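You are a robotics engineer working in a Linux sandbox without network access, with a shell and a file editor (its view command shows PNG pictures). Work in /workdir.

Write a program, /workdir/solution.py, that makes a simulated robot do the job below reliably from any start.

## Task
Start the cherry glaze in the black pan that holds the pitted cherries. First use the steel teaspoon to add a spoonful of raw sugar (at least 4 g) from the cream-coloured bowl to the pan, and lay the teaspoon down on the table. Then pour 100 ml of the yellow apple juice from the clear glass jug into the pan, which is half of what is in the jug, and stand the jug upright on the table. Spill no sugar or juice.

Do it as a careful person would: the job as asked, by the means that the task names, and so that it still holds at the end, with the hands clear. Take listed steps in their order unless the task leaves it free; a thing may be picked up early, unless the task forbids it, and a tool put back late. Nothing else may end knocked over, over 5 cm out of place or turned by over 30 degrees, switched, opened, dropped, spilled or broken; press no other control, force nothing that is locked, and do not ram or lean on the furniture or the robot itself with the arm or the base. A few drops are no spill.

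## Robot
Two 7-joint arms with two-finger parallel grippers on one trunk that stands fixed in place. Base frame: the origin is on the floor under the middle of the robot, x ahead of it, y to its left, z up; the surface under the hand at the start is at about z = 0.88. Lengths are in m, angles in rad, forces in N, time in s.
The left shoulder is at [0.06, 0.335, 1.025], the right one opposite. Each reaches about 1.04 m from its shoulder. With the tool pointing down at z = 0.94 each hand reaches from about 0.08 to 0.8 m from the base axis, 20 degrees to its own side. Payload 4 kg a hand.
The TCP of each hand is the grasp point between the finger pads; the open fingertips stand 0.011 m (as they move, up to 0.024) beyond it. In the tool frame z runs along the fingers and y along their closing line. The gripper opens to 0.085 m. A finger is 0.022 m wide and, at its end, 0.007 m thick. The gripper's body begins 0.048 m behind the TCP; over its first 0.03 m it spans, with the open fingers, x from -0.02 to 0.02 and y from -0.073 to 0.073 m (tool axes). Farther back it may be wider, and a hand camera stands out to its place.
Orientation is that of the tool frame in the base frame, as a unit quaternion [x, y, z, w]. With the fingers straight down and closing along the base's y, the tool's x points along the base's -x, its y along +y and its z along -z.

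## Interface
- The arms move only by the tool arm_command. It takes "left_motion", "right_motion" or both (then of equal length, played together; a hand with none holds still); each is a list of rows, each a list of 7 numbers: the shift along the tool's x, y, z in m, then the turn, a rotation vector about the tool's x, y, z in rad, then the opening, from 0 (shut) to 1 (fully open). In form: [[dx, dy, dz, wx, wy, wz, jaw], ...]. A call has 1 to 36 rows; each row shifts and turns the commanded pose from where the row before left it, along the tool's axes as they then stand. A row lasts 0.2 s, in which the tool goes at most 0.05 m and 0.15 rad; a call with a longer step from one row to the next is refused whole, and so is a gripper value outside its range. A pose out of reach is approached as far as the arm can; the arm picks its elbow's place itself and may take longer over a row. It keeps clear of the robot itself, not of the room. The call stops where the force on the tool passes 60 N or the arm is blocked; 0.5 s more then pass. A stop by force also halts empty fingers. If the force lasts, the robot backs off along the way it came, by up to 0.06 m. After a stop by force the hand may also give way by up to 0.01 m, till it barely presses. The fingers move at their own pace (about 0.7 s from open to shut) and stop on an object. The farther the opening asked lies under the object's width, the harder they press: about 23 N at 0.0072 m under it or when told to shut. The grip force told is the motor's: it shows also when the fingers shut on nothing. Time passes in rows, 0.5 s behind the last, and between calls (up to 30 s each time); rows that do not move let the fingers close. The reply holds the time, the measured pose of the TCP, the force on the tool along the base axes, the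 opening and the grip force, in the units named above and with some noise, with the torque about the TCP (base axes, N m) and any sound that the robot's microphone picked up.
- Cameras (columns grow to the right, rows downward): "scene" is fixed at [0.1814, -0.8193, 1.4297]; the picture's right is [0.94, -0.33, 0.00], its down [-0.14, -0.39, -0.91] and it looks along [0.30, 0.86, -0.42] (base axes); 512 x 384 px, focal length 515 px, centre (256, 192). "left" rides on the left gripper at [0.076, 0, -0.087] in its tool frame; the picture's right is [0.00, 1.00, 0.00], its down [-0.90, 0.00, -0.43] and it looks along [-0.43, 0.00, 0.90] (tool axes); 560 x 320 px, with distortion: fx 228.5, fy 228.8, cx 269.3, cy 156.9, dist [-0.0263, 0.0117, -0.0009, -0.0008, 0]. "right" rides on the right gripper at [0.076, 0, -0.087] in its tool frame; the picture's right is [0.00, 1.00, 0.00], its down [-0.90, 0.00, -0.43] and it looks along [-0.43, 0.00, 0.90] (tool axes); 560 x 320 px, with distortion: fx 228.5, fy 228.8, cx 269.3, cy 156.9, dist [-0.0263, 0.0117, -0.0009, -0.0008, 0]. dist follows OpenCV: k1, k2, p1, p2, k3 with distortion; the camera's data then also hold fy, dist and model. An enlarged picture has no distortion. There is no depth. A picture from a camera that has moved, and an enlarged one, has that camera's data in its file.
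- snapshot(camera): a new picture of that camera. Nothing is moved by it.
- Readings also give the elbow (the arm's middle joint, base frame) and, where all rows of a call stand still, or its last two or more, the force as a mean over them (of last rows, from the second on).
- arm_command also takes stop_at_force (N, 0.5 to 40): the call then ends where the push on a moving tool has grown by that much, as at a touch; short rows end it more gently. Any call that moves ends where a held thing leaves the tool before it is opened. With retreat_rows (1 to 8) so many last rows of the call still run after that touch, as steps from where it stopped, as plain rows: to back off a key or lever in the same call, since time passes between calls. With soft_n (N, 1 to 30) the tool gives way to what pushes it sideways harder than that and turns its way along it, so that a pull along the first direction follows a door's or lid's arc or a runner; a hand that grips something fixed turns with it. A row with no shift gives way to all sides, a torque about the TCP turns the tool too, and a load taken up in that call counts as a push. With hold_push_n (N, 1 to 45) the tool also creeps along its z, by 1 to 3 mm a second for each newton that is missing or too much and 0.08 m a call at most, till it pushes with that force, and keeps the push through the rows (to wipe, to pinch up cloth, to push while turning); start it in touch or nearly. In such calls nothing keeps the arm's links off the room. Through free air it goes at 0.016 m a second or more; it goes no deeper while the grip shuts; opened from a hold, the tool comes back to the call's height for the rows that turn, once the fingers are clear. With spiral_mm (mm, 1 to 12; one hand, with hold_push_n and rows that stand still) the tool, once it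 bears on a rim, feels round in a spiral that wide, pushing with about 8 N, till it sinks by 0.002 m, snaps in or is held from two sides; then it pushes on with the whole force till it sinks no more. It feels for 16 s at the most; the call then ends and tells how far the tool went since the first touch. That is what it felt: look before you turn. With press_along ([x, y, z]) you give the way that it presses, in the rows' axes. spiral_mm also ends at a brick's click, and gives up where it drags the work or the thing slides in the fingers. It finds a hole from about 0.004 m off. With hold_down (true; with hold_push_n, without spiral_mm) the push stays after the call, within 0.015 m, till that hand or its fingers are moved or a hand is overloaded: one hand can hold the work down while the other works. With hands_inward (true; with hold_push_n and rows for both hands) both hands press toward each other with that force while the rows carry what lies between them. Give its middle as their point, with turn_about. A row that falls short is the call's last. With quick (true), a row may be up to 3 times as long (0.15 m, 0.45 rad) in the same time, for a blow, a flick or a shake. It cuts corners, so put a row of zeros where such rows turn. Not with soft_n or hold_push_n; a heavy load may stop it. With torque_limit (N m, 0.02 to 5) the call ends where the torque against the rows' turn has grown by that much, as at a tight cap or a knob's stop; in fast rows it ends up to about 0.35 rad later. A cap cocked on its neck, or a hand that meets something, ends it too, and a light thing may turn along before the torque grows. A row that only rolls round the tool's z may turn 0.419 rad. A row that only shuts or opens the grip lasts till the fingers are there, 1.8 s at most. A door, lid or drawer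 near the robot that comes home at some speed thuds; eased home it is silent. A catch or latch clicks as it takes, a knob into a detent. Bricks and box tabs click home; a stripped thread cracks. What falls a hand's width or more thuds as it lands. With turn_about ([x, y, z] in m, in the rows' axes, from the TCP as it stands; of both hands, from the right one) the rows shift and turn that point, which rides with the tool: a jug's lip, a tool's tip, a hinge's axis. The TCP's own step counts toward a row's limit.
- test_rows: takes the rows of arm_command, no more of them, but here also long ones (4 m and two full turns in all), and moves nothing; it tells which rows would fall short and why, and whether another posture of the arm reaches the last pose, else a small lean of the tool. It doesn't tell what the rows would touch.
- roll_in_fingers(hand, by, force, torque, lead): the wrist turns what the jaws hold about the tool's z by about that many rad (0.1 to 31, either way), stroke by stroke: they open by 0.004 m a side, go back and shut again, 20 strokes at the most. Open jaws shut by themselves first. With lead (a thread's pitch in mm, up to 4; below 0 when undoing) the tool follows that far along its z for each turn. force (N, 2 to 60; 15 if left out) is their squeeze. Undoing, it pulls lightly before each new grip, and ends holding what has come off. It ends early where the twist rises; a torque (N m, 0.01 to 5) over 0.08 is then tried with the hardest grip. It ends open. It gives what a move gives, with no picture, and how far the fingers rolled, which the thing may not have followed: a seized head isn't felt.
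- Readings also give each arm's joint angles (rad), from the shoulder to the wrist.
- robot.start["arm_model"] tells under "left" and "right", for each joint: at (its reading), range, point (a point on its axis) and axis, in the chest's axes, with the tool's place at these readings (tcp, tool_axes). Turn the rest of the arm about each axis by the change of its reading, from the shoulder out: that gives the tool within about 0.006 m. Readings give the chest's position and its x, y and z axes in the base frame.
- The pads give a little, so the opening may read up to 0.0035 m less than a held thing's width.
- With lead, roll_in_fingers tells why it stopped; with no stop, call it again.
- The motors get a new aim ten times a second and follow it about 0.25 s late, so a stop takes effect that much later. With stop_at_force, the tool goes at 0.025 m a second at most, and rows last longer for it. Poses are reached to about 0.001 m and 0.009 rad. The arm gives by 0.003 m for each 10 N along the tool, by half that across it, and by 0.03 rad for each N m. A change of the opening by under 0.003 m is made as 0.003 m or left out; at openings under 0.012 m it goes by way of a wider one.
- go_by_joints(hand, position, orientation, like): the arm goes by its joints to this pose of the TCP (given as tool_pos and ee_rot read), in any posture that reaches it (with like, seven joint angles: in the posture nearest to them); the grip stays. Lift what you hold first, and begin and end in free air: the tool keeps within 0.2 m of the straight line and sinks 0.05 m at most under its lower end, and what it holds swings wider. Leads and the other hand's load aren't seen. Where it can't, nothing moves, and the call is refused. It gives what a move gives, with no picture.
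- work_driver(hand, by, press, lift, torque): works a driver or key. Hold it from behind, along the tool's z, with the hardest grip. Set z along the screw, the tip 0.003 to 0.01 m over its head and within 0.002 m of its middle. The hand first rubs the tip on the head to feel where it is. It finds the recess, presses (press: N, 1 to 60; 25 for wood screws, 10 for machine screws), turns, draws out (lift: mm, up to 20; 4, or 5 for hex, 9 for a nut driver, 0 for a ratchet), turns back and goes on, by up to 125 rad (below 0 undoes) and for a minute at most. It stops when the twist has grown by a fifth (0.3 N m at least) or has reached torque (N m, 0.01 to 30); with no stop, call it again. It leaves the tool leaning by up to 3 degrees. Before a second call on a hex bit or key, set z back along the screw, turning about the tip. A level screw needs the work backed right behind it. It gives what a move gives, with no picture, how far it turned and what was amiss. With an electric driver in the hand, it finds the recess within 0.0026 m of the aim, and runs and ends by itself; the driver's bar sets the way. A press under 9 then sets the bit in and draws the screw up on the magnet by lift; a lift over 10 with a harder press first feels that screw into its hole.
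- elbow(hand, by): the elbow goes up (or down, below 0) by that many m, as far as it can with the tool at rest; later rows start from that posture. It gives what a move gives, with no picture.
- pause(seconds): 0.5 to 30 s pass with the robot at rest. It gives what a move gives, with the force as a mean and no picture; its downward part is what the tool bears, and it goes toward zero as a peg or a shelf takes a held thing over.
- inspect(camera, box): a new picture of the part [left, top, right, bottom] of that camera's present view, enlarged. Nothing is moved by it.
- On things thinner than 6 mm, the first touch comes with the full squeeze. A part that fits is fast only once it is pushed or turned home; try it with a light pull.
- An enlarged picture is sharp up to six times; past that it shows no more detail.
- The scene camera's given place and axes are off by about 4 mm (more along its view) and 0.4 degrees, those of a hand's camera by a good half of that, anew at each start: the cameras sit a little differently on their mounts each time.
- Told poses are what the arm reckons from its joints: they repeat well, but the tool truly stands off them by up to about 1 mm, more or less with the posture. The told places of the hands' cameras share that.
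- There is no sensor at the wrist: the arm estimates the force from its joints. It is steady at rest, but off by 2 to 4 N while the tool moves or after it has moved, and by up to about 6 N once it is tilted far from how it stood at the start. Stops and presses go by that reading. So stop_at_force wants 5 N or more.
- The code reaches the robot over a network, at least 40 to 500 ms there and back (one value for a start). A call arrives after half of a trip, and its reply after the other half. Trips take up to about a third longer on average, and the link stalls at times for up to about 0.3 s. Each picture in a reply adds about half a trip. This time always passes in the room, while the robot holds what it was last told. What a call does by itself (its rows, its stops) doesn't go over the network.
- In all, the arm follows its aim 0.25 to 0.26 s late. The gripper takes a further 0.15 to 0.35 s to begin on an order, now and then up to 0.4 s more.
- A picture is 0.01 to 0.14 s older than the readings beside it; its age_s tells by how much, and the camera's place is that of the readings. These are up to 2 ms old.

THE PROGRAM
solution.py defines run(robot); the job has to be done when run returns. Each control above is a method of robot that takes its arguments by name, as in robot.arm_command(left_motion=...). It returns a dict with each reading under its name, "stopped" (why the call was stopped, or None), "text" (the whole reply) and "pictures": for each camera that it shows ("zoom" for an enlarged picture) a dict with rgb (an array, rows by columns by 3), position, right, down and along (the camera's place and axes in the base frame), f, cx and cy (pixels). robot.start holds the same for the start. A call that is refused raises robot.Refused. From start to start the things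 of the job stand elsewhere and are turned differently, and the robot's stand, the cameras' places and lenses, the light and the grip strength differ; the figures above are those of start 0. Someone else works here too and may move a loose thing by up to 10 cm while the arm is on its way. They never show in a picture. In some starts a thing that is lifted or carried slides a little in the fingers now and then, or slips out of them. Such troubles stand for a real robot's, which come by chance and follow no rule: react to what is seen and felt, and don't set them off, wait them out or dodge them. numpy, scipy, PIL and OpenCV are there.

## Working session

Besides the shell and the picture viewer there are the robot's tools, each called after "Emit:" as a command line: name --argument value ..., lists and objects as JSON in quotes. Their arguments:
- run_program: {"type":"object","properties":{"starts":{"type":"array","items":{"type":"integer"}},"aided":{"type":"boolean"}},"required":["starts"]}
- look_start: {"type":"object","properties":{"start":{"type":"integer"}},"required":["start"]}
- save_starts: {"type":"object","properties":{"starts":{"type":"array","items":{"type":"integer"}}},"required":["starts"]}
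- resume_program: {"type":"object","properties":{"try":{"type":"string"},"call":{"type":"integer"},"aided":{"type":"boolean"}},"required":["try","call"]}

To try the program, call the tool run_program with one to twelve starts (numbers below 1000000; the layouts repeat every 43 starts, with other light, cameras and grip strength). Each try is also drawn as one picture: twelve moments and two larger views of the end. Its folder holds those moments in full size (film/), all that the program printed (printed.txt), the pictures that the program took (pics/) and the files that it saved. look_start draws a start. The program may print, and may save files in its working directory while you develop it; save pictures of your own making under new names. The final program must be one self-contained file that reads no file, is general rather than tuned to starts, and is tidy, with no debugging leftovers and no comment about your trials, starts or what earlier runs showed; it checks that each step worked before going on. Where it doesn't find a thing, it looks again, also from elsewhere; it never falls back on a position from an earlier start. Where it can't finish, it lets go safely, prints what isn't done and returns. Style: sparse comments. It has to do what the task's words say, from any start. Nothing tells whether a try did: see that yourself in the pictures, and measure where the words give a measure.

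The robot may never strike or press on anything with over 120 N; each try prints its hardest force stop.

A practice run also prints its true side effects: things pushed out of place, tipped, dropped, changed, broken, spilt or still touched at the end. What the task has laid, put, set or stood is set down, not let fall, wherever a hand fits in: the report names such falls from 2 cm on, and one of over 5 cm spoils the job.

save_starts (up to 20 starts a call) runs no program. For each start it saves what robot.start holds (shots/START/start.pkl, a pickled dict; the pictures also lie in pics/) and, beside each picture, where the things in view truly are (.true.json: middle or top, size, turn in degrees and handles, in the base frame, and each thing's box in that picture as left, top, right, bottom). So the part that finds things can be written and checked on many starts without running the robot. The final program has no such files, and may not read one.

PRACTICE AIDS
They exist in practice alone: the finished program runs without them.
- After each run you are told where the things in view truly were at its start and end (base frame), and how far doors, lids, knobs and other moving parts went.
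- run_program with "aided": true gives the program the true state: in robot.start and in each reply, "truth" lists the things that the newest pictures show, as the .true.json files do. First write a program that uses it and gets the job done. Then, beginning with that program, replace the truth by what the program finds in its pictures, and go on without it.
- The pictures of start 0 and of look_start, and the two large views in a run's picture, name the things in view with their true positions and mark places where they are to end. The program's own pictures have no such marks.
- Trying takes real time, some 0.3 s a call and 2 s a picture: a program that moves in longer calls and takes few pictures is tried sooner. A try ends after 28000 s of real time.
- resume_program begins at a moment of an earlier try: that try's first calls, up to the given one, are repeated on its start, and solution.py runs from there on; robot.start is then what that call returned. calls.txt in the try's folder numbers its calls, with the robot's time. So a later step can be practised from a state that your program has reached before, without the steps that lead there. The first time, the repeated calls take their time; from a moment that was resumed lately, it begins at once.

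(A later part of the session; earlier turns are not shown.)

Emit:
run_program --starts '[0,22,41,19,12,3,28,36,11,13,27,24]' --aided true

```text
start 0: the program ran to its end; ended at 148 s after 112 calls; force stops 0; side effects: none; picture: runs/021_start0/film.png
truly, at the start (base frame, m): teaspoon middle [0.352, 0.289, 0.887], turned -20.0 degrees; cream sugar bowl middle [0.56, 0.15, 0.905], turned -90.0 degrees; black pan middle [0.48, -0.145, 0.933], turned -90.0 degrees; wooden table top [0.6, 0.0, 0.88], turned -90.0 degrees; glass juice jug middle [0.58, -0.313, 0.948], turned -90.0 degrees; pitted cherry middle [0.455, 0.014, 0.895], turned 32.0 degrees; pitted cherry middle [0.481, 0.021, 0.895], turned -51.0 degrees; pitted cherry middle [0.437, -0.007, 0.895], turned -30.0 degrees; pitted cherry middle [0.469, -0.002, 0.895], turned -103.0 degrees; pitted cherry middle [0.513, 0.013, 0.895], turned -143.0 degrees; pitted cherry middle [0.494, -0.004, 0.895], turned 180.0 degrees; pitted cherry middle [0.427, -0.029, 0.895], turned -2.0 degrees; pitted cherry middle [0.455, -0.028, 0.895], turned -78.0 degrees; pitted cherry middle [0.533, -0.002, 0.895], turned 102.0 degrees; pitted cherry middle [0.486, -0.031, 0.896], turned -159.0 degrees; pitted cherry middle [0.518, -0.026, 0.895], turned 127.0 degrees
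truly, at the end (base frame, m): teaspoon middle [0.353, 0.289, 0.887], turned -21.0 degrees; cream sugar bowl middle [0.559, 0.146, 0.905], turned -91.0 degrees; black pan middle [0.48, -0.145, 0.933], turned -90.0 degrees; wooden table top [0.6, 0.0, 0.88], turned -90.0 degrees; glass juice jug middle [0.581, -0.312, 0.948], turned -90.0 degrees; pitted cherry middle [0.548, 0.001, 0.895], turned -108.0 degrees; pitted cherry middle [0.548, -0.025, 0.897], turned -98.0 degrees; pitted cherry middle [0.514, -0.027, 0.897], turned -11.0 degrees; pitted cherry middle [0.503, 0.028, 0.895], turned 172.0 degrees; pitted cherry middle [0.486, 0.012, 0.896], turned 156.0 degrees; pitted cherry middle [0.475, -0.009, 0.897], turned 41.0 degrees; pitted cherry middle [0.522, -0.073, 0.896], turned -4.0 degrees; pitted cherry middle [0.497, -0.06, 0.896], turned 82.0 degrees; pitted cherry middle [0.468, 0.029, 0.896], turned -24.0 degrees; pitted cherry middle [0.445, 0.001, 0.896], turned -72.0 degrees; pitted cherry middle [0.445, 0.026, 0.895], turned 31.0 degrees
0 ('B', (0.02, -0.035), 120, 0.01) 147.2 -30/19 -27/46 21/75 34/41 36/85 73/81 84/62 94/41 98/79 114/83 125/63

start 22: the program ran to its end; ended at 151 s after 115 calls; force stops 0; side effects: none; picture: runs/021_start22/film.png
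truly, at the start (base frame, m): teaspoon middle [0.395, 0.34, 0.887], turned 140.0 degrees; cream sugar bowl middle [0.56, 0.2, 0.905], turned -90.0 degrees; black pan middle [0.48, -0.095, 0.933], turned -90.0 degrees; wooden table top [0.6, 0.05, 0.88], turned -90.0 degrees; glass juice jug middle [0.58, -0.263, 0.948], turned -90.0 degrees; pitted cherry middle [0.427, 0.022, 0.895], turned -2.0 degrees; pitted cherry middle [0.455, 0.022, 0.895], turned -78.0 degrees; pitted cherry middle [0.437, 0.043, 0.895], turned -30.0 degrees; pitted cherry middle [0.486, 0.019, 0.896], turned -159.0 degrees; pitted cherry middle [0.469, 0.048, 0.895], turned -103.0 degrees; pitted cherry middle [0.455, 0.064, 0.895], turned 32.0 degrees; pitted cherry middle [0.494, 0.046, 0.895], turned 180.0 degrees; pitted cherry middle [0.527, 0.003, 0.895], turned 81.0 degrees; pitted cherry middle [0.518, 0.024, 0.895], turned 127.0 degrees; pitted cherry middle [0.481, 0.071, 0.895], turned -51.0 degrees; pitted cherry middle [0.55, -0.003, 0.895], turned 153.0 degrees
truly, at the end (base frame, m): teaspoon middle [0.397, 0.337, 0.887], turned 140.0 degrees; cream sugar bowl middle [0.559, 0.197, 0.905], turned -91.0 degrees; black pan middle [0.48, -0.095, 0.933], turned -90.0 degrees; wooden table top [0.6, 0.05, 0.88], turned -90.0 degrees; glass juice jug middle [0.58, -0.258, 0.948], turned -90.0 degrees; pitted cherry middle [0.547, 0.051, 0.896], turned 101.0 degrees; pitted cherry middle [0.534, 0.028, 0.896], turned 126.0 degrees; pitted cherry middle [0.514, 0.041, 0.896], turned 88.0 degrees; pitted cherry middle [0.529, 0.07, 0.895], turned 52.0 degrees; pitted cherry middle [0.507, 0.078, 0.895], turned 158.0 degrees; pitted cherry middle [0.524, -0.01, 0.896], turned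 10.0 degrees; pitted cherry middle [0.478, -0.004, 0.897], turned -31.0 degrees; pitted cherry middle [0.459, 0.058, 0.897], turned 70.0 degrees; pitted cherry middle [0.463, 0.083, 0.895], turned -126.0 degrees; pitted cherry middle [0.451, 0.036, 0.896], turned -11.0 degrees; pitted cherry middle [0.435, 0.074, 0.895], turned 37.0 degrees
l_empty t 66.9 seen spoon off [-3.1  0.3 -1.5] tilt 5 0 open 0.0077
t40 t 116.4 jug off [ 2.1  0.5 -7.8] tilt 44 40.1 yaw -38.0 0.0115
t62 t 120.7 jug off [ 1.2  0.4 -7.9] tilt 66 62.6 yaw -20.0 0.0115
p74 t 126.2 jug off [ 1.1  0.8 -8. ] tilt 78 74.0 yaw -20.0 0.0115
p78 t 128.6 jug off [ 1.6  0.7 -8.3] tilt 82 77.5 yaw -20.0 0.0115
pour t 131.3 jug off [ 1.4  0.4 -8.1] tilt 82 77.5 yaw -20.0 0.0115
lev1 t 142.1 jug off [ 4.3  0.6 -6. ] tilt 1 0.4 yaw -90.0 0.0115
22 ('B', (-0.05, -0.035), 160, 0.01) 150.9 -116/4 -12/45 27/60 37/84 51/53 55/85 70/82 101/84 110/62 121/86 128/46

start 41: the program ran to its end; ended at 140 s after 118 calls; force stops 0; side effects: juice jug tipped; spilled 130 ml or g; something was spilt; picture: runs/021_start41/film.png
truly, at the start (base frame, m): teaspoon middle [0.405, 0.408, 0.887], turned 148.0 degrees; cream sugar bowl middle [0.56, 0.25, 0.905], turned -90.0 degrees; black pan middle [0.48, -0.045, 0.933], turned -90.0 degrees; wooden table top [0.6, 0.1, 0.88], turned -90.0 degrees; glass juice jug middle [0.58, -0.213, 0.948], turned -90.0 degrees; pitted cherry middle [0.427, 0.071, 0.895], turned -2.0 degrees; pitted cherry middle [0.455, 0.072, 0.895], turned -78.0 degrees; pitted cherry middle [0.437, 0.093, 0.895], turned -30.0 degrees; pitted cherry middle [0.486, 0.069, 0.896], turned -159.0 degrees; pitted cherry middle [0.469, 0.098, 0.895], turned -103.0 degrees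; pitted cherry middle [0.527, 0.053, 0.895], turned 81.0 degrees; pitted cherry middle [0.455, 0.114, 0.895], turned 32.0 degrees; pitted cherry middle [0.518, 0.074, 0.895], turned 127.0 degrees; pitted cherry middle [0.494, 0.096, 0.895], turned 180.0 degrees; pitted cherry middle [0.55, 0.046, 0.895], turned 153.0 degrees; pitted cherry middle [0.543, 0.072, 0.895], turned 50.0 degrees
truly, at the end (base frame, m): teaspoon middle [0.384, 0.33, 0.887], turned 172.0 degrees; cream sugar bowl middle [0.56, 0.251, 0.905], turned -91.0 degrees; black pan middle [0.48, -0.045, 0.933], turned -90.0 degrees; wooden table top [0.6, 0.1, 0.88], turned -90.0 degrees; glass juice jug middle [0.672, -0.145, 0.915], turned -111.0 degrees; pitted cherry middle [0.546, 0.101, 0.896], turned 84.0 degrees; pitted cherry middle [0.551, 0.066, 0.895], turned 33.0 degrees; pitted cherry middle [0.509, 0.089, 0.896], turned -73.0 degrees; pitted cherry middle [0.508, 0.112, 0.895], turned -146.0 degrees; pitted cherry middle [0.524, 0.051, 0.895], turned 77.0 degrees; pitted cherry middle [0.549, 0.044, 0.896], turned 170.0 degrees; pitted cherry middle [0.495, 0.13, 0.896], turned -1.0 degrees; pitted cherry middle [0.465, 0.106, 0.895], turned 110.0 degrees; pitted cherry middle [0.481, 0.036, 0.895], turned -134.0 degrees; pitted cherry middle [0.462, 0.134, 0.896], turned 88.0 degrees; pitted cherry middle [0.445, 0.118, 0.896], turned -27.0 degrees
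SPOON MOVED at lo [-0.018 -0.07   0.   ]
lev0 t 98.1 jug off [-14.8   0.4 -40.2] tilt 13 0.1 yaw -90.0 0.0122
t40 t 105.2 jug off [ -4.5   0.3 -34.8] tilt 43 40.0 yaw -49.0 0.0122
t62 t 110.0 jug off [ -0.5   1.7 -31.3] tilt 61 62.3 yaw -34.0 0.0122
p74 t 113.2 jug off [  4.6   7.  -27. ] tilt 67 74.2 yaw -29.0 0.0115
p78 t 114.8 jug off [  5.1   8.5 -26.7] tilt 70 77.7 yaw -25.0 0.0115
pour t 117.8 jug off [  5.1   8.8 -27. ] tilt 70 77.5 yaw -25.0 0.0115
stopped stopped in row 6 (right hand): the held thing left the tool; the commanded pose is now the measured one
lev1 t 127.8 jug off [ 67.8 -92.5 -83.2] tilt 89 0.3 yaw -111.0 0.0
41 ('B', (-0.05, 0.0), 145, 0.03) 139.2 -85/14 -4/69 1/44 12/72 39/85 53/48 65/68 81/85 100/85 105/57 117/76

start 19: the program ran to its end; ended at 150 s after 111 calls; force stops 0; side effects: spilled 41 ml or g; something was spilt; picture: runs/021_start19/film.png
truly, at the start (base frame, m): teaspoon middle [0.474, 0.285, 0.887], turned 158.0 degrees; cream sugar bowl middle [0.61, 0.15, 0.905], turned -90.0 degrees; black pan middle [0.53, -0.145, 0.933], turned -90.0 degrees; wooden table top [0.65, 0.0, 0.88], turned -90.0 degrees; glass juice jug middle [0.63, -0.313, 0.948], turned -90.0 degrees; pitted cherry middle [0.477, -0.029, 0.895], turned -2.0 degrees; pitted cherry middle [0.505, 0.014, 0.895], turned 32.0 degrees; pitted cherry middle [0.487, -0.007, 0.895], turned -30.0 degrees; pitted cherry middle [0.505, -0.028, 0.895], turned -78.0 degrees; pitted cherry middle [0.531, 0.021, 0.895], turned -51.0 degrees; pitted cherry middle [0.519, -0.002, 0.895], turned -103.0 degrees; pitted cherry middle [0.536, -0.031, 0.896], turned -159.0 degrees; pitted cherry middle [0.544, -0.004, 0.895], turned 180.0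 degrees; pitted cherry middle [0.563, 0.013, 0.895], turned -143.0 degrees; pitted cherry middle [0.577, -0.047, 0.895], turned 81.0 degrees; pitted cherry middle [0.568, -0.026, 0.895], turned 127.0 degrees
truly, at the end (base frame, m): teaspoon middle [0.474, 0.285, 0.887], turned 156.0 degrees; cream sugar bowl middle [0.609, 0.148, 0.905], turned -91.0 degrees; black pan middle [0.53, -0.145, 0.933], turned -90.0 degrees; wooden table top [0.65, 0.0, 0.88], turned -90.0 degrees; glass juice jug middle [0.63, -0.312, 0.948], turned -90.0 degrees; pitted cherry middle [0.592, 0.002, 0.895], turned 105.0 degrees; pitted cherry middle [0.594, -0.025, 0.895], turned 4.0 degrees; pitted cherry middle [0.573, 0.017, 0.895], turned 143.0 degrees; pitted cherry middle [0.57, -0.022, 0.895], turned 97.0 degrees; pitted cherry middle [0.609, -0.053, 0.895], turned 132.0 degrees; pitted cherry middle [0.554, 0.031, 0.895], turned 152.0 degrees; pitted cherry middle [0.564, -0.068, 0.895], turned 97.0 degrees; pitted cherry middle [0.518, -0.038, 0.895], turned 95.0 degrees; pitted cherry middle [0.5, -0.023, 0.895], turned 30.0 degrees; pitted cherry middle [0.491, 0.021, 0.895], turned -163.0 degrees; pitted cherry middle [0.488, -0.047, 0.895], turned 37.0 degrees
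19 ('B', (0.02, -0.035), 120, 0.03) 149.0 -27/38 -2/79 21/68 34/48 39/80 57/79 73/84 118/81 135/16 138/40 175/42

start 12: the program ran to its end; ended at 144 s after 112 calls; force stops 0; side effects: none; picture: runs/021_start12/film.png
truly, at the start (base frame, m): teaspoon middle [0.475, 0.361, 0.887], turned 42.0 degrees; cream sugar bowl middle [0.61, 0.2, 0.905], turned -90.0 degrees; black pan middle [0.53, -0.095, 0.933], turned -90.0 degrees; wooden table top [0.65, 0.05, 0.88], turned -90.0 degrees; glass juice jug middle [0.63, -0.263, 0.948], turned -90.0 degrees; pitted cherry middle [0.477, 0.022, 0.895], turned -2.0 degrees; pitted cherry middle [0.487, 0.043, 0.895], turned -30.0 degrees; pitted cherry middle [0.505, 0.022, 0.895], turned -78.0 degrees; pitted cherry middle [0.536, 0.019, 0.896], turned -159.0 degrees; pitted cherry middle [0.519, 0.048, 0.895], turned -103.0 degrees; pitted cherry middle [0.505, 0.064, 0.895], turned 32.0 degrees; pitted cherry middle [0.544, 0.046, 0.895], turned 180.0 degrees; pitted cherry middle [0.531, 0.071, 0.895], turned -51.0 degrees; pitted cherry middle [0.577, 0.003, 0.895], turned 81.0 degrees; pitted cherry middle [0.568, 0.024, 0.895], turned 127.0 degrees; pitted cherry middle [0.563, 0.063, 0.895], turned -143.0 degrees
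truly, at the end (base frame, m): teaspoon middle [0.475, 0.36, 0.887], turned 41.0 degrees; cream sugar bowl middle [0.609, 0.198, 0.905], turned -91.0 degrees; black pan middle [0.53, -0.095, 0.933], turned -90.0 degrees; wooden table top [0.65, 0.05, 0.88], turned -90.0 degrees; glass juice jug middle [0.63, -0.262, 0.948], turned -90.0 degrees; pitted cherry middle [0.593, 0.048, 0.896], turned 101.0 degrees; pitted cherry middle [0.597, 0.024, 0.896], turned -120.0 degrees; pitted cherry middle [0.576, 0.065, 0.896], turned -27.0 degrees; pitted cherry middle [0.568, 0.043, 0.896], turned 93.0 degrees; pitted cherry middle [0.58, 0.005, 0.896], turned 178.0 degrees; pitted cherry middle [0.541, 0.041, 0.896], turned 93.0 degrees; pitted cherry middle [0.552, 0.001, 0.896], turned 128.0 degrees; pitted cherry middle [0.532, 0.011, 0.899], turned 93.0 degrees; pitted cherry middle [0.5, 0.079, 0.895], turned 29.0 degrees; pitted cherry middle [0.474, 0.063, 0.895], turned 27.0 degrees; pitted cherry middle [0.497, -0.031, 0.896], turned 5.0 degrees
12 ('B', (-0.05, -0.035), 160, 0.03) 143.9 -136/43 2/22 4/50 19/71 37/79 49/57 54/79 74/41 80/12 110/84 131/84

start 3: the program ran to its end; ended at 166 s after 112 calls; force stops 0; side effects: none; picture: runs/021_start3/film.png
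truly, at the start (base frame, m): teaspoon middle [0.486, 0.335, 0.887], turned -156.0 degrees; cream sugar bowl middle [0.66, 0.15, 0.905], turned -90.0 degrees; black pan middle [0.58, -0.145, 0.933], turned -90.0 degrees; wooden table top [0.7, 0.0, 0.88], turned -90.0 degrees; glass juice jug middle [0.68, -0.313, 0.948], turned -90.0 degrees; pitted cherry middle [0.527, -0.028, 0.895], turned -2.0 degrees; pitted cherry middle [0.555, -0.028, 0.895], turned -78.0 degrees; pitted cherry middle [0.537, -0.007, 0.895], turned -30.0 degrees; pitted cherry middle [0.586, -0.031, 0.896], turned -159.0 degrees; pitted cherry middle [0.569, -0.002, 0.895], turned -103.0 degrees; pitted cherry middle [0.555, 0.014, 0.895], turned 32.0 degrees; pitted cherry middle [0.627, -0.047, 0.895], turned 81.0 degrees; pitted cherry middle [0.594, -0.004, 0.895], turned 180.0 degrees; pitted cherry middle [0.618, -0.026, 0.895], turned 127.0 degrees; pitted cherry middle [0.65, -0.053, 0.895], turned 153.0 degrees; pitted cherry middle [0.581, 0.021, 0.895], turned -51.0 degrees
truly, at the end (base frame, m): teaspoon middle [0.486, 0.334, 0.887], turned -157.0 degrees; cream sugar bowl middle [0.659, 0.147, 0.905], turned -91.0 degrees; black pan middle [0.58, -0.145, 0.933], turned -90.0 degrees; wooden table top [0.7, 0.0, 0.88], turned -90.0 degrees; glass juice jug middle [0.68, -0.311, 0.948], turned -90.0 degrees; pitted cherry middle [0.62, 0.02, 0.895], turned 177.0 degrees; pitted cherry middle [0.634, -0.013, 0.896], turned 71.0 degrees; pitted cherry middle [0.656, -0.009, 0.895], turned -121.0 degrees; pitted cherry middle [0.593, 0.028, 0.896], turned -176.0 degrees; pitted cherry middle [0.574, 0.009, 0.896], turned -179.0 degrees; pitted cherry middle [0.579, -0.019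, 0.896], turned 104.0 degrees; pitted cherry middle [0.634, -0.051, 0.896], turned 153.0 degrees; pitted cherry middle [0.611, -0.073, 0.903], turned -118.0 degrees; pitted cherry middle [0.554, -0.035, 0.896], turned -10.0 degrees; pitted cherry middle [0.524, 0.013, 0.895], turned -27.0 degrees; pitted cherry middle [0.53, -0.015, 0.896], turned 24.0 degrees
right go [ 0.68   -0.4094  1.0985] err [-0.0179  0.0061  0.0037] [-2.0779 -0.5701  2.1973] F [0.5, 0.9, 0.1] open 0.0684 t 94.3 [-0.367, 0.993, -0.639, 0.201, 0.14, 2.049, 1.656] ['right hand out of reach, approached as far as the arm can: row 8 (row 8: joint 6 at its end (1 is at the shoulder); short by 0.019 m and 0.052 rad)', "right joints allow a turn about the tool's z of: [4.712, -1.396]"]
3 ('B', (-0.05, 0.0), 145, 0.01) 164.5 -36/38 -2/55 28/86 35/63 60/80 80/79 94/60 95/32 131/84 143/58 149/31

start 28: the program ran to its end; ended at 192 s after 111 calls; force stops 0; side effects: none; picture: runs/021_start28/film.png
truly, at the start (base frame, m): teaspoon middle [0.512, 0.358, 0.887], turned 64.0 degrees; cream sugar bowl middle [0.66, 0.2, 0.905], turned -90.0 degrees; black pan middle [0.58, -0.095, 0.933], turned -90.0 degrees; wooden table top [0.7, 0.05, 0.88], turned -90.0 degrees; glass juice jug middle [0.68, -0.263, 0.948], turned -90.0 degrees; pitted cherry middle [0.555, 0.064, 0.895], turned 32.0 degrees; pitted cherry middle [0.537, 0.043, 0.895], turned -30.0 degrees; pitted cherry middle [0.581, 0.071, 0.895], turned -51.0 degrees; pitted cherry middle [0.527, 0.022, 0.895], turned -2.0 degrees; pitted cherry middle [0.569, 0.048, 0.895], turned -103.0 degrees; pitted cherry middle [0.555, 0.022, 0.895], turned -78.0 degrees; pitted cherry middle [0.594, 0.046, 0.895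], turned 180.0 degrees; pitted cherry middle [0.613, 0.063, 0.895], turned -143.0 degrees; pitted cherry middle [0.586, 0.019, 0.896], turned -159.0 degrees; pitted cherry middle [0.633, 0.048, 0.895], turned 102.0 degrees; pitted cherry middle [0.618, 0.024, 0.895], turned 127.0 degrees
truly, at the end (base frame, m): teaspoon middle [0.512, 0.357, 0.887], turned 64.0 degrees; cream sugar bowl middle [0.659, 0.198, 0.905], turned -91.0 degrees; black pan middle [0.58, -0.095, 0.933], turned -90.0 degrees; wooden table top [0.7, 0.05, 0.88], turned -90.0 degrees; glass juice jug middle [0.681, -0.26, 0.948], turned -91.0 degrees; pitted cherry middle [0.647, 0.05, 0.895], turned 172.0 degrees; pitted cherry middle [0.659, 0.028, 0.896], turned -169.0 degrees; pitted cherry middle [0.613, 0.078, 0.895], turned 75.0 degrees; pitted cherry middle [0.616, 0.007, 0.896], turned 161.0 degrees; pitted cherry middle [0.595, 0.027, 0.897], turned 3.0 degrees; pitted cherry middle [0.633, -0.013, 0.896], turned -127.0 degrees; pitted cherry middle [0.565, 0.029, 0.897], turned 69.0 degrees; pitted cherry middle [0.563, 0.078, 0.895], turned 179.0 degrees; pitted cherry middle [0.647, -0.047, 0.896], turned 26.0 degrees; pitted cherry middle [0.606, -0.053, 0.897], turned 30.0 degrees; pitted cherry middle [0.541, 0.069, 0.896], turned -138.0 degrees
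lev1 t 170.5 jug off [ 1.6  0.2 -9.4] tilt 22 18.0 yaw -79.0 0.0116
right go [ 0.68   -0.3086  0.9938] err [-0.0002  0.      0.0037] [ 1.481  -0.3869 -0.5006] F [2.4, -0.4, 4.5] open 0.0116 t 176.9 [0.152, 0.969, 1.042, 0.846, -1.206, 1.857, 2.044] ["right joints allow a turn about the tool's z of: [5.061, -1.047]"]
28 ('B', (0.005, 0.06), 140, 0.03) 191.0 -64/62 -35/81 -13/56 12/35 19/83 36/83 60/30 67/84 102/79 115/32 119/79

start 36: the program ran to its end; ended at 148 s after 112 calls; force stops 0; side effects: something was spilt; picture: runs/021_start36/film.png
truly, at the start (base frame, m): teaspoon middle [0.408, 0.325, 0.887], turned 17.0 degrees; cream sugar bowl middle [0.56, 0.15, 0.905], turned -90.0 degrees; black pan middle [0.48, -0.145, 0.933], turned -90.0 degrees; wooden table top [0.6, 0.0, 0.88], turned -90.0 degrees; glass juice jug middle [0.58, -0.313, 0.948], turned -90.0 degrees; pitted cherry middle [0.427, -0.029, 0.895], turned -2.0 degrees; pitted cherry middle [0.455, -0.028, 0.895], turned -78.0 degrees; pitted cherry middle [0.486, -0.031, 0.896], turned -159.0 degrees; pitted cherry middle [0.527, -0.047, 0.895], turned 81.0 degrees; pitted cherry middle [0.437, -0.007, 0.895], turned -30.0 degrees; pitted cherry middle [0.455, 0.014, 0.895], turned 32.0 degrees; pitted cherry middle [0.481, 0.021, 0.895], turned -51.0 degrees; pitted cherry middle [0.55, -0.054, 0.895], turned 153.0 degrees; pitted cherry middle [0.518, -0.026, 0.895], turned 127.0 degrees; pitted cherry middle [0.469, -0.002, 0.895], turned -103.0 degrees; pitted cherry middle [0.494, -0.004, 0.895], turned 180.0 degrees
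truly, at the end (base frame, m): teaspoon middle [0.407, 0.325, 0.887], turned 17.0 degrees; cream sugar bowl middle [0.559, 0.146, 0.905], turned -90.0 degrees; black pan middle [0.48, -0.145, 0.933], turned -90.0 degrees; wooden table top [0.6, 0.0, 0.88], turned -90.0 degrees; glass juice jug middle [0.58, -0.277, 0.948], turned -71.0 degrees; pitted cherry middle [0.533, -0.002, 0.895], turned 102.0 degrees; pitted cherry middle [0.543, -0.029, 0.895], turned 50.0 degrees; pitted cherry middle [0.513, 0.013, 0.895], turned -143.0 degrees; pitted cherry middle [0.518, -0.026, 0.895], turned 127.0 degrees; pitted cherry middle [0.527, -0.047, 0.895], turned 81.0 degrees; pitted cherry middle [0.55, -0.054, 0.895], turned 153.0 degrees; pitted cherry middle [0.494, -0.005, 0.895], turned 180.0 degrees; pitted cherry middle [0.487, -0.031, 0.896], turned -159.0 degrees; pitted cherry middle [0.482, 0.021, 0.895], turned -51.0 degrees; pitted cherry middle [0.469, -0.002, 0.895], turned -103.0 degrees; pitted cherry middle [0.455, 0.014, 0.895], turned 32.0 degrees
stopped stopped in row 18 (right hand): the held thing left the tool; the commanded pose is now the measured one
t40 t 105.6 jug off [ -34.3   11.9 -104.6] tilt 11 26.3 yaw -69.0 0.0
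t62 t 112.1 jug off [  10.5  129.9 -136.8] tilt 0 62.1 yaw -72.0 0.0
p74 t 118.2 jug off [  30.9  129.  -139.1] tilt 0 73.9 yaw -72.0 0.0
p78 t 121.3 jug off [  35.1  130.6 -137.5] tilt 0 77.5 yaw -72.0 0.0
pour t 124.4 jug off [  34.7  130.3 -137.8] tilt 0 77.4 yaw -72.0 0.0
lev1 t 136.3 jug off [ 37.    1.4 -49.8] tilt 0 0.2 yaw -72.0 0.0
36 ('N', (-0.05, -0.035), 160, 0.01) 147.8 -3/70 3/47 18/66 32/44 42/71 62/71 69/20 72/47 88/71 102/49 111/68

start 11: the program ran to its end; ended at 126 s after 111 calls; force stops 0; side effects: none; picture: runs/021_start11/film.png
truly, at the start (base frame, m): teaspoon middle [0.391, 0.383, 0.887], turned -73.0 degrees; cream sugar bowl middle [0.549, 0.186, 0.905], turned -174.0 degrees; black pan middle [0.53, -0.095, 0.933], turned -90.0 degrees; wooden table top [0.65, 0.05, 0.88], turned -90.0 degrees; glass juice jug middle [0.63, -0.263, 0.948], turned -90.0 degrees; pitted cherry middle [0.477, 0.021, 0.895], turned -2.0 degrees; pitted cherry middle [0.487, 0.043, 0.895], turned -30.0 degrees; pitted cherry middle [0.505, 0.064, 0.895], turned 32.0 degrees; pitted cherry middle [0.505, 0.022, 0.895], turned -78.0 degrees; pitted cherry middle [0.536, 0.019, 0.896], turned -159.0 degrees; pitted cherry middle [0.519, 0.048, 0.895], turned -103.0 degrees; pitted cherry middle [0.531, 0.071, 0.895], turned -51.0 degrees; pitted cherry middle [0.577, 0.003, 0.895], turned 81.0 degrees; pitted cherry middle [0.6, -0.004, 0.895], turned 153.0 degrees; pitted cherry middle [0.568, 0.024, 0.895], turned 127.0 degrees; pitted cherry middle [0.544, 0.046, 0.895], turned 180.0 degrees
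truly, at the end (base frame, m): teaspoon middle [0.391, 0.383, 0.887], turned -74.0 degrees; cream sugar bowl middle [0.548, 0.182, 0.905], turned -174.0 degrees; black pan middle [0.53, -0.095, 0.933], turned -90.0 degrees; wooden table top [0.65, 0.05, 0.88], turned -90.0 degrees; glass juice jug middle [0.63, -0.261, 0.948], turned -90.0 degrees; pitted cherry middle [0.593, 0.055, 0.895], turned 124.0 degrees; pitted cherry middle [0.609, 0.017, 0.895], turned 107.0 degrees; pitted cherry middle [0.574, 0.036, 0.895], turned 92.0 degrees; pitted cherry middle [0.568, 0.074, 0.895], turned 149.0 degrees; pitted cherry middle [0.542, 0.039, 0.895], turned 167.0 degrees; pitted cherry middle [0.555, 0.006, 0.895], turned 162.0 degrees; pitted cherry middle [0.595, -0.015, 0.895], turned -161.0 degrees; pitted cherry middle [0.539, 0.064, 0.895], turned -154.0 degrees; pitted cherry middle [0.546, 0.085, 0.895], turned -18.0 degrees; pitted cherry middle [0.515, 0.05, 0.895], turned -52.0 degrees; pitted cherry middle [0.505, 0.077, 0.896], turned 8.0 degrees
11 ('N', (-0.05, -0.035), 160, 0.03) 126.2 -12/66 12/80 13/25 39/56 41/83 62/83 72/40 79/86 81/64 106/52 107/80

start 13: the program ran to its end; ended at 142 s after 110 calls; force stops 0; side effects: teaspoon on the floor; spilled 39 ml or g; teaspoon was dropped, not set down; something was spilt; teaspoon was let fall 87 cm into its place; picture: runs/021_start13/film.png
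truly, at the start (base frame, m): teaspoon middle [0.392, 0.266, 0.887], turned 52.0 degrees; cream sugar bowl middle [0.61, 0.2, 0.905], turned -90.0 degrees; black pan middle [0.53, -0.095, 0.933], turned -90.0 degrees; wooden table top [0.65, 0.05, 0.88], turned -90.0 degrees; glass juice jug middle [0.63, -0.263, 0.948], turned -90.0 degrees; pitted cherry middle [0.487, 0.043, 0.895], turned -30.0 degrees; pitted cherry middle [0.505, 0.064, 0.895], turned 32.0 degrees; pitted cherry middle [0.477, 0.021, 0.895], turned -2.0 degrees; pitted cherry middle [0.531, 0.071, 0.895], turned -51.0 degrees; pitted cherry middle [0.519, 0.048, 0.895], turned -103.0 degrees; pitted cherry middle [0.505, 0.022, 0.895], turned -78.0 degrees; pitted cherry middle [0.544, 0.046, 0.895], turned 180.0 degrees; pitted cherry middle [0.563, 0.063, 0.895], turned -143.0 degrees; pitted cherry middle [0.536, 0.019, 0.896], turned -159.0 degrees; pitted cherry middle [0.568, 0.024, 0.895], turned 127.0 degrees; pitted cherry middle [0.583, 0.048, 0.895], turned 102.0 degrees
truly, at the end (base frame, m): cream sugar bowl middle [0.609, 0.197, 0.905], turned -91.0 degrees; black pan middle [0.53, -0.095, 0.933], turned -90.0 degrees; wooden table top [0.65, 0.05, 0.88], turned -90.0 degrees; glass juice jug middle [0.628, -0.266, 0.948], turned -93.0 degrees; pitted cherry middle [0.601, 0.049, 0.895], turned 122.0 degrees; pitted cherry middle [0.615, 0.015, 0.896], turned 165.0 degrees; pitted cherry middle [0.594, 0.024, 0.895], turned 162.0 degrees; pitted cherry middle [0.577, 0.071, 0.895], turned 165.0 degrees; pitted cherry middle [0.554, 0.037, 0.895], turned 82.0 degrees; pitted cherry middle [0.611, -0.006, 0.895], turned 138.0 degrees; pitted cherry middle [0.553, 0.076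, 0.895], turned 3.0 degrees; pitted cherry middle [0.545, -0.015, 0.895], turned -63.0 degrees; pitted cherry middle [0.578, -0.035, 0.895], turned -73.0 degrees; pitted cherry middle [0.502, 0.08, 0.895], turned 131.0 degrees; pitted cherry middle [0.487, 0.033, 0.895], turned 91.0 degrees; pitted cherry middle [0.484, 0.005, 0.895], turned 120.0 degrees
stopped stopped in row 5 (left hand): the held thing left the tool; the commanded pose is now the measured one
l_held t 26.0 seen spoon off [-165.    96.3 -683.8] tilt 12 0 open 0.0
l_bowl_hi t 31.9 seen spoon off [  87.7 -369.7 -998. ] tilt 0 0 open 0.0
l_bowl_mid t 33.3 seen spoon off [ 123.4 -362.7 -955.8] tilt 0 0 open 0.0
l_bowl_lo t 36.5 seen spoon off [ 892.4 -361.6 -430.2] tilt 0 55 open 0.0
l_full t 45.6 seen spoon off [ 122.2 -363.2 -955.1] tilt 0 0 open 0.0
l_pan t 50.6 seen spoon off [ -83.8 -339.  -959.6] tilt 0 0 open 0.0
l_dump t 55.4 seen spoon off [ 991.5 -326.6 -129.9] tilt 0 72 open 0.0
l_empty t 59.7 seen spoon off [ -98.6 -353.4 -989.8] tilt 0 0 open 0.0
l_back t 65.8 seen spoon off [-145.8   82.7 -979.5] tilt 0 0 open 0.0
lev1 t 131.9 jug off [-0.6  0.3 -4.2] tilt 3 0.3 yaw -90.0 0.0116
13 ('N', (0.005, 0.06), 140, 0.03) 141.9 -44/21 -36/59 -4/81 10/86 20/68 34/86 56/85 57/44 73/79 109/84 142/54

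start 27: the program ran to its end; ended at 157 s after 119 calls; force stops 0; side effects: none; picture: runs/021_start27/film.png
truly, at the start (base frame, m): teaspoon middle [0.437, 0.29, 0.887], turned 105.0 degrees; cream sugar bowl middle [0.604, 0.149, 0.905], turned 5.0 degrees; black pan middle [0.58, -0.145, 0.933], turned -90.0 degrees; wooden table top [0.7, 0.0, 0.88], turned -90.0 degrees; glass juice jug middle [0.68, -0.313, 0.948], turned -90.0 degrees; pitted cherry middle [0.527, -0.029, 0.895], turned -2.0 degrees; pitted cherry middle [0.555, -0.028, 0.895], turned -78.0 degrees; pitted cherry middle [0.537, -0.007, 0.895], turned -30.0 degrees; pitted cherry middle [0.586, -0.031, 0.896], turned -159.0 degrees; pitted cherry middle [0.555, 0.014, 0.895], turned 32.0 degrees; pitted cherry middle [0.569, -0.002, 0.895], turned -103.0 degrees; pitted cherry middle [0.581, 0.021, 0.895], turned -51.0 degrees; pitted cherry middle [0.627, -0.047, 0.895], turned 81.0 degrees; pitted cherry middle [0.594, -0.004, 0.895], turned 180.0 degrees; pitted cherry middle [0.618, -0.026, 0.895], turned 127.0 degrees; pitted cherry middle [0.65, -0.054, 0.895], turned 153.0 degrees
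truly, at the end (base frame, m): teaspoon middle [0.45, 0.237, 0.887], turned 103.0 degrees; cream sugar bowl middle [0.603, 0.147, 0.905], turned 4.0 degrees; black pan middle [0.58, -0.145, 0.933], turned -90.0 degrees; wooden table top [0.7, 0.0, 0.88], turned -90.0 degrees; glass juice jug middle [0.675, -0.371, 0.948], turned -88.0 degrees; pitted cherry middle [0.633, -0.002, 0.895], turned 102.0 degrees; pitted cherry middle [0.613, 0.013, 0.895], turned -143.0 degrees; pitted cherry middle [0.643, -0.028, 0.895], turned 50.0 degrees; pitted cherry middle [0.618, -0.026, 0.895], turned 127.0 degrees; pitted cherry middle [0.594, -0.004, 0.895], turned 180.0 degrees; pitted cherry middle [0.581, 0.021, 0.895], turned -51.0 degrees; pitted cherry middle [0.627, -0.047, 0.895], turned 81.0 degrees; pitted cherry middle [0.569, -0.002, 0.895], turned -103.0 degrees; pitted cherry middle [0.586, -0.031, 0.896], turned -159.0 degrees; pitted cherry middle [0.65, -0.054, 0.895], turned 153.0 degrees; pitted cherry middle [0.555, 0.014, 0.895], turned 32.0 degrees
SPOON MOVED at lo [ 0.012 -0.054  0.   ]
right go [ 0.68   -0.4094  1.0985] err [-0.0173  0.0055  0.0042] [-1.5855 -0.7107  2.0828] F [2.1, -0.1, 2.6] open 0.0685 t 103.3 [-0.37, 0.984, -0.552, 0.213, 0.049, 2.04, 1.667] ['right hand out of reach, approached as far as the arm can: row 8 (row 8: joint 6 at its end (1 is at the shoulder); short by 0.019 m and 0.052 rad)', "right joints allow a turn about the tool's z of: [4.712, -1.396]"]
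right go [ 0.68   -0.3586  1.0398] err [ 0.0005 -0.0002  0.0033] [ 0.3212 -0.3164 -0.0701] F [2.5, -1.3, 3.3] open 0.0 t 111.8 [-0.393, 0.939, -0.567, 0.559, 0.009, 1.738, 1.604] ["right joints allow a turn about the tool's z of: [4.887, -1.571]"]
lev0 t 111.8 jug off [-11.3   3.  -45.5] tilt 11 0.5 yaw -89.0 0.0
stopped stopped in row 8 (right hand): the held thing left the tool; the commanded pose is now the measured one
t40 t 116.4 jug off [-46.1  -4.6 -54.3] tilt 31 5.1 yaw -84.0 0.0
t62 t 124.4 jug off [ -27.3  149.1 -209.2] tilt 0 62.3 yaw -87.0 0.0
p74 t 127.5 jug off [  10.9  151.1 -215.7] tilt 0 74.2 yaw -87.0 0.0
p78 t 129.1 jug off [  16.7  150.1 -216.6] tilt 0 77.4 yaw -87.0 0.0
pour t 132.0 jug off [  16.8  150.2 -216.6] tilt 0 77.4 yaw -87.0 0.0
lev1 t 141.9 jug off [-22.2  -0.4 -50.4] tilt 0 0.5 yaw -87.0 0.0
right go [ 0.68   -0.3586  0.9938] err [ 0.0001 -0.0013  0.0121] [-0.1883 -0.5974 -0.2983] F [0.5, 0.6, 19.4] open 0.0 t 144.2 [-0.426, 0.932, -0.572, 0.705, 0.017, 1.602, 1.625] ["right joints allow a turn about the tool's z of: [5.061, -1.571]"]
27 ('N', (-0.05, 0.0), 145, 0.03) 156.8 -3/70 3/47 19/66 32/44 42/71 62/71 72/19 73/48 89/71 102/49 111/68

start 24: the program ran to its end; ended at 121 s after 110 calls; force stops 0; side effects: spilled 32 ml or g; something was spilt; picture: runs/021_start24/film.png
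truly, at the start (base frame, m): teaspoon middle [0.466, 0.27, 0.887], turned -142.0 degrees; cream sugar bowl middle [0.66, 0.2, 0.905], turned -90.0 degrees; black pan middle [0.58, -0.095, 0.933], turned -90.0 degrees; wooden table top [0.7, 0.05, 0.88], turned -90.0 degrees; glass juice jug middle [0.68, -0.263, 0.948], turned -90.0 degrees; pitted cherry middle [0.527, 0.021, 0.895], turned -2.0 degrees; pitted cherry middle [0.555, 0.064, 0.895], turned 32.0 degrees; pitted cherry middle [0.537, 0.043, 0.895], turned -30.0 degrees; pitted cherry middle [0.555, 0.022, 0.895], turned -78.0 degrees; pitted cherry middle [0.569, 0.048, 0.895], turned -103.0 degrees; pitted cherry middle [0.586, 0.019, 0.896], turned -159.0 degrees; pitted cherry middle [0.594, 0.046, 0.895], turned 180.0 degrees; pitted cherry middle [0.627, 0.003, 0.895], turned 81.0 degrees; pitted cherry middle [0.618, 0.024, 0.895], turned 127.0 degrees; pitted cherry middle [0.633, 0.048, 0.895], turned 102.0 degrees; pitted cherry middle [0.65, -0.004, 0.895], turned 153.0 degrees
truly, at the end (base frame, m): teaspoon middle [0.466, 0.271, 0.887], turned -143.0 degrees; cream sugar bowl middle [0.659, 0.198, 0.905], turned -91.0 degrees; black pan middle [0.58, -0.095, 0.933], turned -90.0 degrees; wooden table top [0.7, 0.05, 0.88], turned -90.0 degrees; glass juice jug middle [0.68, -0.262, 0.948], turned -90.0 degrees; pitted cherry middle [0.646, 0.046, 0.896], turned 152.0 degrees; pitted cherry middle [0.66, 0.027, 0.895], turned -99.0 degrees; pitted cherry middle [0.618, 0.043, 0.896], turned 81.0 degrees; pitted cherry middle [0.63, 0.069, 0.895], turned 4.0 degrees; pitted cherry middle [0.608, 0.01, 0.896], turned 120.0 degrees; pitted cherry middle [0.605, 0.079, 0.895], turned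 -3.0 degrees; pitted cherry middle [0.592, 0.031, 0.896], turned -63.0 degrees; pitted cherry middle [0.658, -0.024, 0.895], turned 68.0 degrees; pitted cherry middle [0.575, 0.082, 0.895], turned -1.0 degrees; pitted cherry middle [0.567, 0.053, 0.896], turned -11.0 degrees; pitted cherry middle [0.542, 0.045, 0.895], turned -91.0 degrees
24 ('N', (0.02, -0.035), 120, 0.03) 120.8 -17/81 18/84 19/29 34/80 49/58 54/85 68/33 72/82 93/82 103/54 130/58
```

```bash
cd /workdir; for s in 41 36 27 13 28; do echo == $s; cat runs/021_start$s/log.txt; done
```

```text
== 41
touch [0.0006 0.0004 0.0003]
grip 0.008 22.6 [-1.1, -1.8, 0.8]
l_held t 28.6 seen spoon off [ 0.6 -0.1 -0. ] tilt 16 1 open 0.008
l_bowl_hi t 33.0 seen spoon off [ 0.  -0.4  0.3] tilt 20 0 open 0.008
l_bowl_mid t 34.3 seen spoon off [-0.2  2.   1.8] tilt 91 0 open 0.0029
l_bowl_lo t 37.5 seen spoon off [-0.3  1.7  1.4] tilt 99 55 open 0.0029
l_full t 46.5 seen spoon off [0.6 1.6 1.2] tilt 93 0 open 0.0029
bowl pushed [0.    0.001 0.   ]
l_pan t 51.7 seen spoon off [0.1 1.4 1.1] tilt 92 0 open 0.0029
l_dump t 62.5 seen spoon off [-0.2  1.4  0.8] tilt 140 70 open 0.0029
l_empty t 66.4 seen spoon off [0.  2.1 1.1] tilt 92 0 open 0.0029
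l_back t 71.0 seen spoon off [-0.5  1.9  0.9] tilt 92 0 open 0.0029
lay touch [-0.0002 -0.0001 -0.0004]
closed 0.0115 23.1
gripped t 95.7 jug off [-0.1  0.5  0.1] tilt 0 0.4 yaw -90.0 0.0115
l_pan1 127.8 
set [ 0.     -0.0003 -0.0055]
== 36
touch [0.0008 0.0001 0.0003]
grip 0.0079 25.9 [0.8, -0.6, -1.1]
l_held t 24.0 seen spoon off [ 0.7 -0.2  0.5] tilt 2 1 open 0.0079
l_bowl_hi t 29.7 seen spoon off [-1.5 -0.4 -0.8] tilt 5 0 open 0.0079
l_bowl_mid t 31.0 seen spoon off [-0.3  0.4 -0.6] tilt 5 0 open 0.0079
l_bowl_lo t 34.5 seen spoon off [-0.4 -0.4 -0.3] tilt 59 55 open 0.0079
l_full t 43.7 seen spoon off [-1.3  0.1 -0.2] tilt 4 0 open 0.0079
bowl pushed [-0.001 -0.004  0.   ]
l_pan t 49.1 seen spoon off [-0.5  0.3  0.1] tilt 4 0 open 0.0079
l_dump t 54.0 seen spoon off [-0.8  0.  -1. ] tilt 75 72 open 0.0079
l_empty t 58.5 seen spoon off [-0.8  0.  -0.3] tilt 4 0 open 0.0079
l_back t 64.2 seen spoon off [-0.8  0.2 -0.7] tilt 4 1 open 0.0079
lay touch [ 0.0001 -0.0006 -0.0001]
closed 0.0115 26.1
gripped t 96.4 jug off [ 0.8 -0.5 -1.5] tilt 0 0.1 yaw -90.0 0.0115
lev0 t 98.9 jug off [ 1.5  0.1 -1.3] tilt 0 0.0 yaw -90.0 0.0115
l_pan1 136.3 
set [-0.0003  0.001  -0.0058]
== 27
touch [ 0.0002 -0.     -0.0001]
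grip 0.0081 27.3 [0.6, -1.2, 0.8]
l_held t 31.9 seen spoon off [ 0.9 -0.9  0. ] tilt 2 0 open 0.0081
l_bowl_hi t 39.4 seen spoon off [-0.1  0.5  0.7] tilt 3 0 open 0.0081
l_bowl_mid t 40.5 seen spoon off [0.5 0.5 0.9] tilt 3 0 open 0.0081
l_bowl_lo t 43.8 seen spoon off [0.1 0.6 0.8] tilt 55 55 open 0.0081
l_full t 52.7 seen spoon off [0.4 0.9 0.6] tilt 4 0 open 0.0081
bowl pushed [-0.001 -0.002  0.   ]
l_pan t 57.5 seen spoon off [ 0.7  0.5 -0.2] tilt 8 0 open 0.0081
l_dump t 62.3 seen spoon off [-0.4  0.2 -1. ] tilt 75 72 open 0.0081
l_empty t 66.3 seen spoon off [ 0.4  0.2 -1.4] tilt 8 0 open 0.0081
l_back t 73.6 seen spoon off [ 1.  -1.  -0.6] tilt 14 0 open 0.0081
lay touch [-0.0003  0.0003 -0.0006]
closed 0.0115 26.9
gripped t 109.2 jug off [1.1 0.2 0.1] tilt 0 0.3 yaw -90.0 0.0115
l_pan1 141.9 -3/70 3/47
set [ 0.0001 -0.0009  0.0162]
== 13
touch [0.0003 0.0004 0.0007]
grip 0.008 27.2 [1.3, -2.0, -0.8]
bowl pushed [-0.001 -0.003  0.   ]
lay touch [-0.0005  0.     -0.0009]
closed 0.0116 26.3
gripped t 98.2 jug off [ 0.7 -0.  -0.3] tilt 0 0.2 yaw -90.0 0.0116
lev0 t 100.5 jug off [ 0.8 -0.6  0.2] tilt 1 0.3 yaw -90.0 0.0116
t40 t 108.0 jug off [ 0.4 -0.1  0.2] tilt 40 39.7 yaw -52.0 0.0116
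t62 t 113.2 jug off [ 0.1  0.3 -0.1] tilt 62 62.2 yaw -40.0 0.0116
p74 t 116.5 jug off [ 0.3  0.3 -0.6] tilt 74 74.1 yaw -39.0 0.0116
p78 t 118.5 jug off [ 1.3 -0.2 -0.6] tilt 78 77.5 yaw -41.0 0.0116
pour t 121.5 jug off [ 1.1 -0.1 -0.6] tilt 78 77.5 yaw -41.0 0.0116
l_pan1 131.9 -114/85 -36/59
set [-0.0001 -0.001   0.0057]
== 28
touch [ 0.0003 -0.0002  0.0004]
grip 0.008 42.6 [0.4, 0.7, -0.1]
l_held t 30.2 seen spoon off [-0.  -0.6 -0.4] tilt 2 1 open 0.008
l_bowl_hi t 37.5 seen spoon off [-0.4 -0.7  0. ] tilt 2 0 open 0.008
l_bowl_mid t 39.3 seen spoon off [-0.8 -1.3  0.6] tilt 3 1 open 0.008
l_bowl_lo t 43.5 seen spoon off [ 0.2 -1.   0.3] tilt 55 55 open 0.008
l_full t 53.4 seen spoon off [-0.8 -0.5 -0.3] tilt 4 0 open 0.008
bowl pushed [-0.001 -0.002  0.   ]
l_pan t 59.2 seen spoon off [-0.6 -0.9  0.1] tilt 4 0 open 0.008
l_dump t 71.0 seen spoon off [-0.5 -1.4  0.1] tilt 71 70 open 0.008
l_empty t 75.9 seen spoon off [-1.2 -0.9 -1. ] tilt 3 0 open 0.008
l_back t 83.7 seen spoon off [-0.2 -1.1  0.4] tilt 3 0 open 0.008
lay touch [-0.0002  0.0004 -0.0007]
closed 0.0116 42.6
gripped t 121.7 jug off [ 1.  -0.1  0.2] tilt 0 0.2 yaw -90.0 0.0116
lev0 t 125.2 jug off [ 0.4  0.6 -0.6] tilt 1 0.6 yaw -90.0 0.0116
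t40 t 132.3 jug off [0.2 0.8 0.3] tilt 13 12.9 yaw -71.0 0.0116
t62 t 142.7 jug off [1.  0.4 0.3] tilt 62 62.3 yaw -40.0 0.0116
p74 t 147.1 jug off [1.2 0.  0.6] tilt 74 74.1 yaw -39.0 0.0116
p78 t 150.8 jug off [ 1.3  0.5 -0.8] tilt 77 77.5 yaw -40.0 0.0116
pour t 154.7 jug off [1.2 0.4 0.1] tilt 78 77.7 yaw -40.0 0.0116
l_pan1 170.5 -120/83 -94/67 -52/41 -35/81 6/27
set [ 0.0003 -0.0019  0.0049]
```

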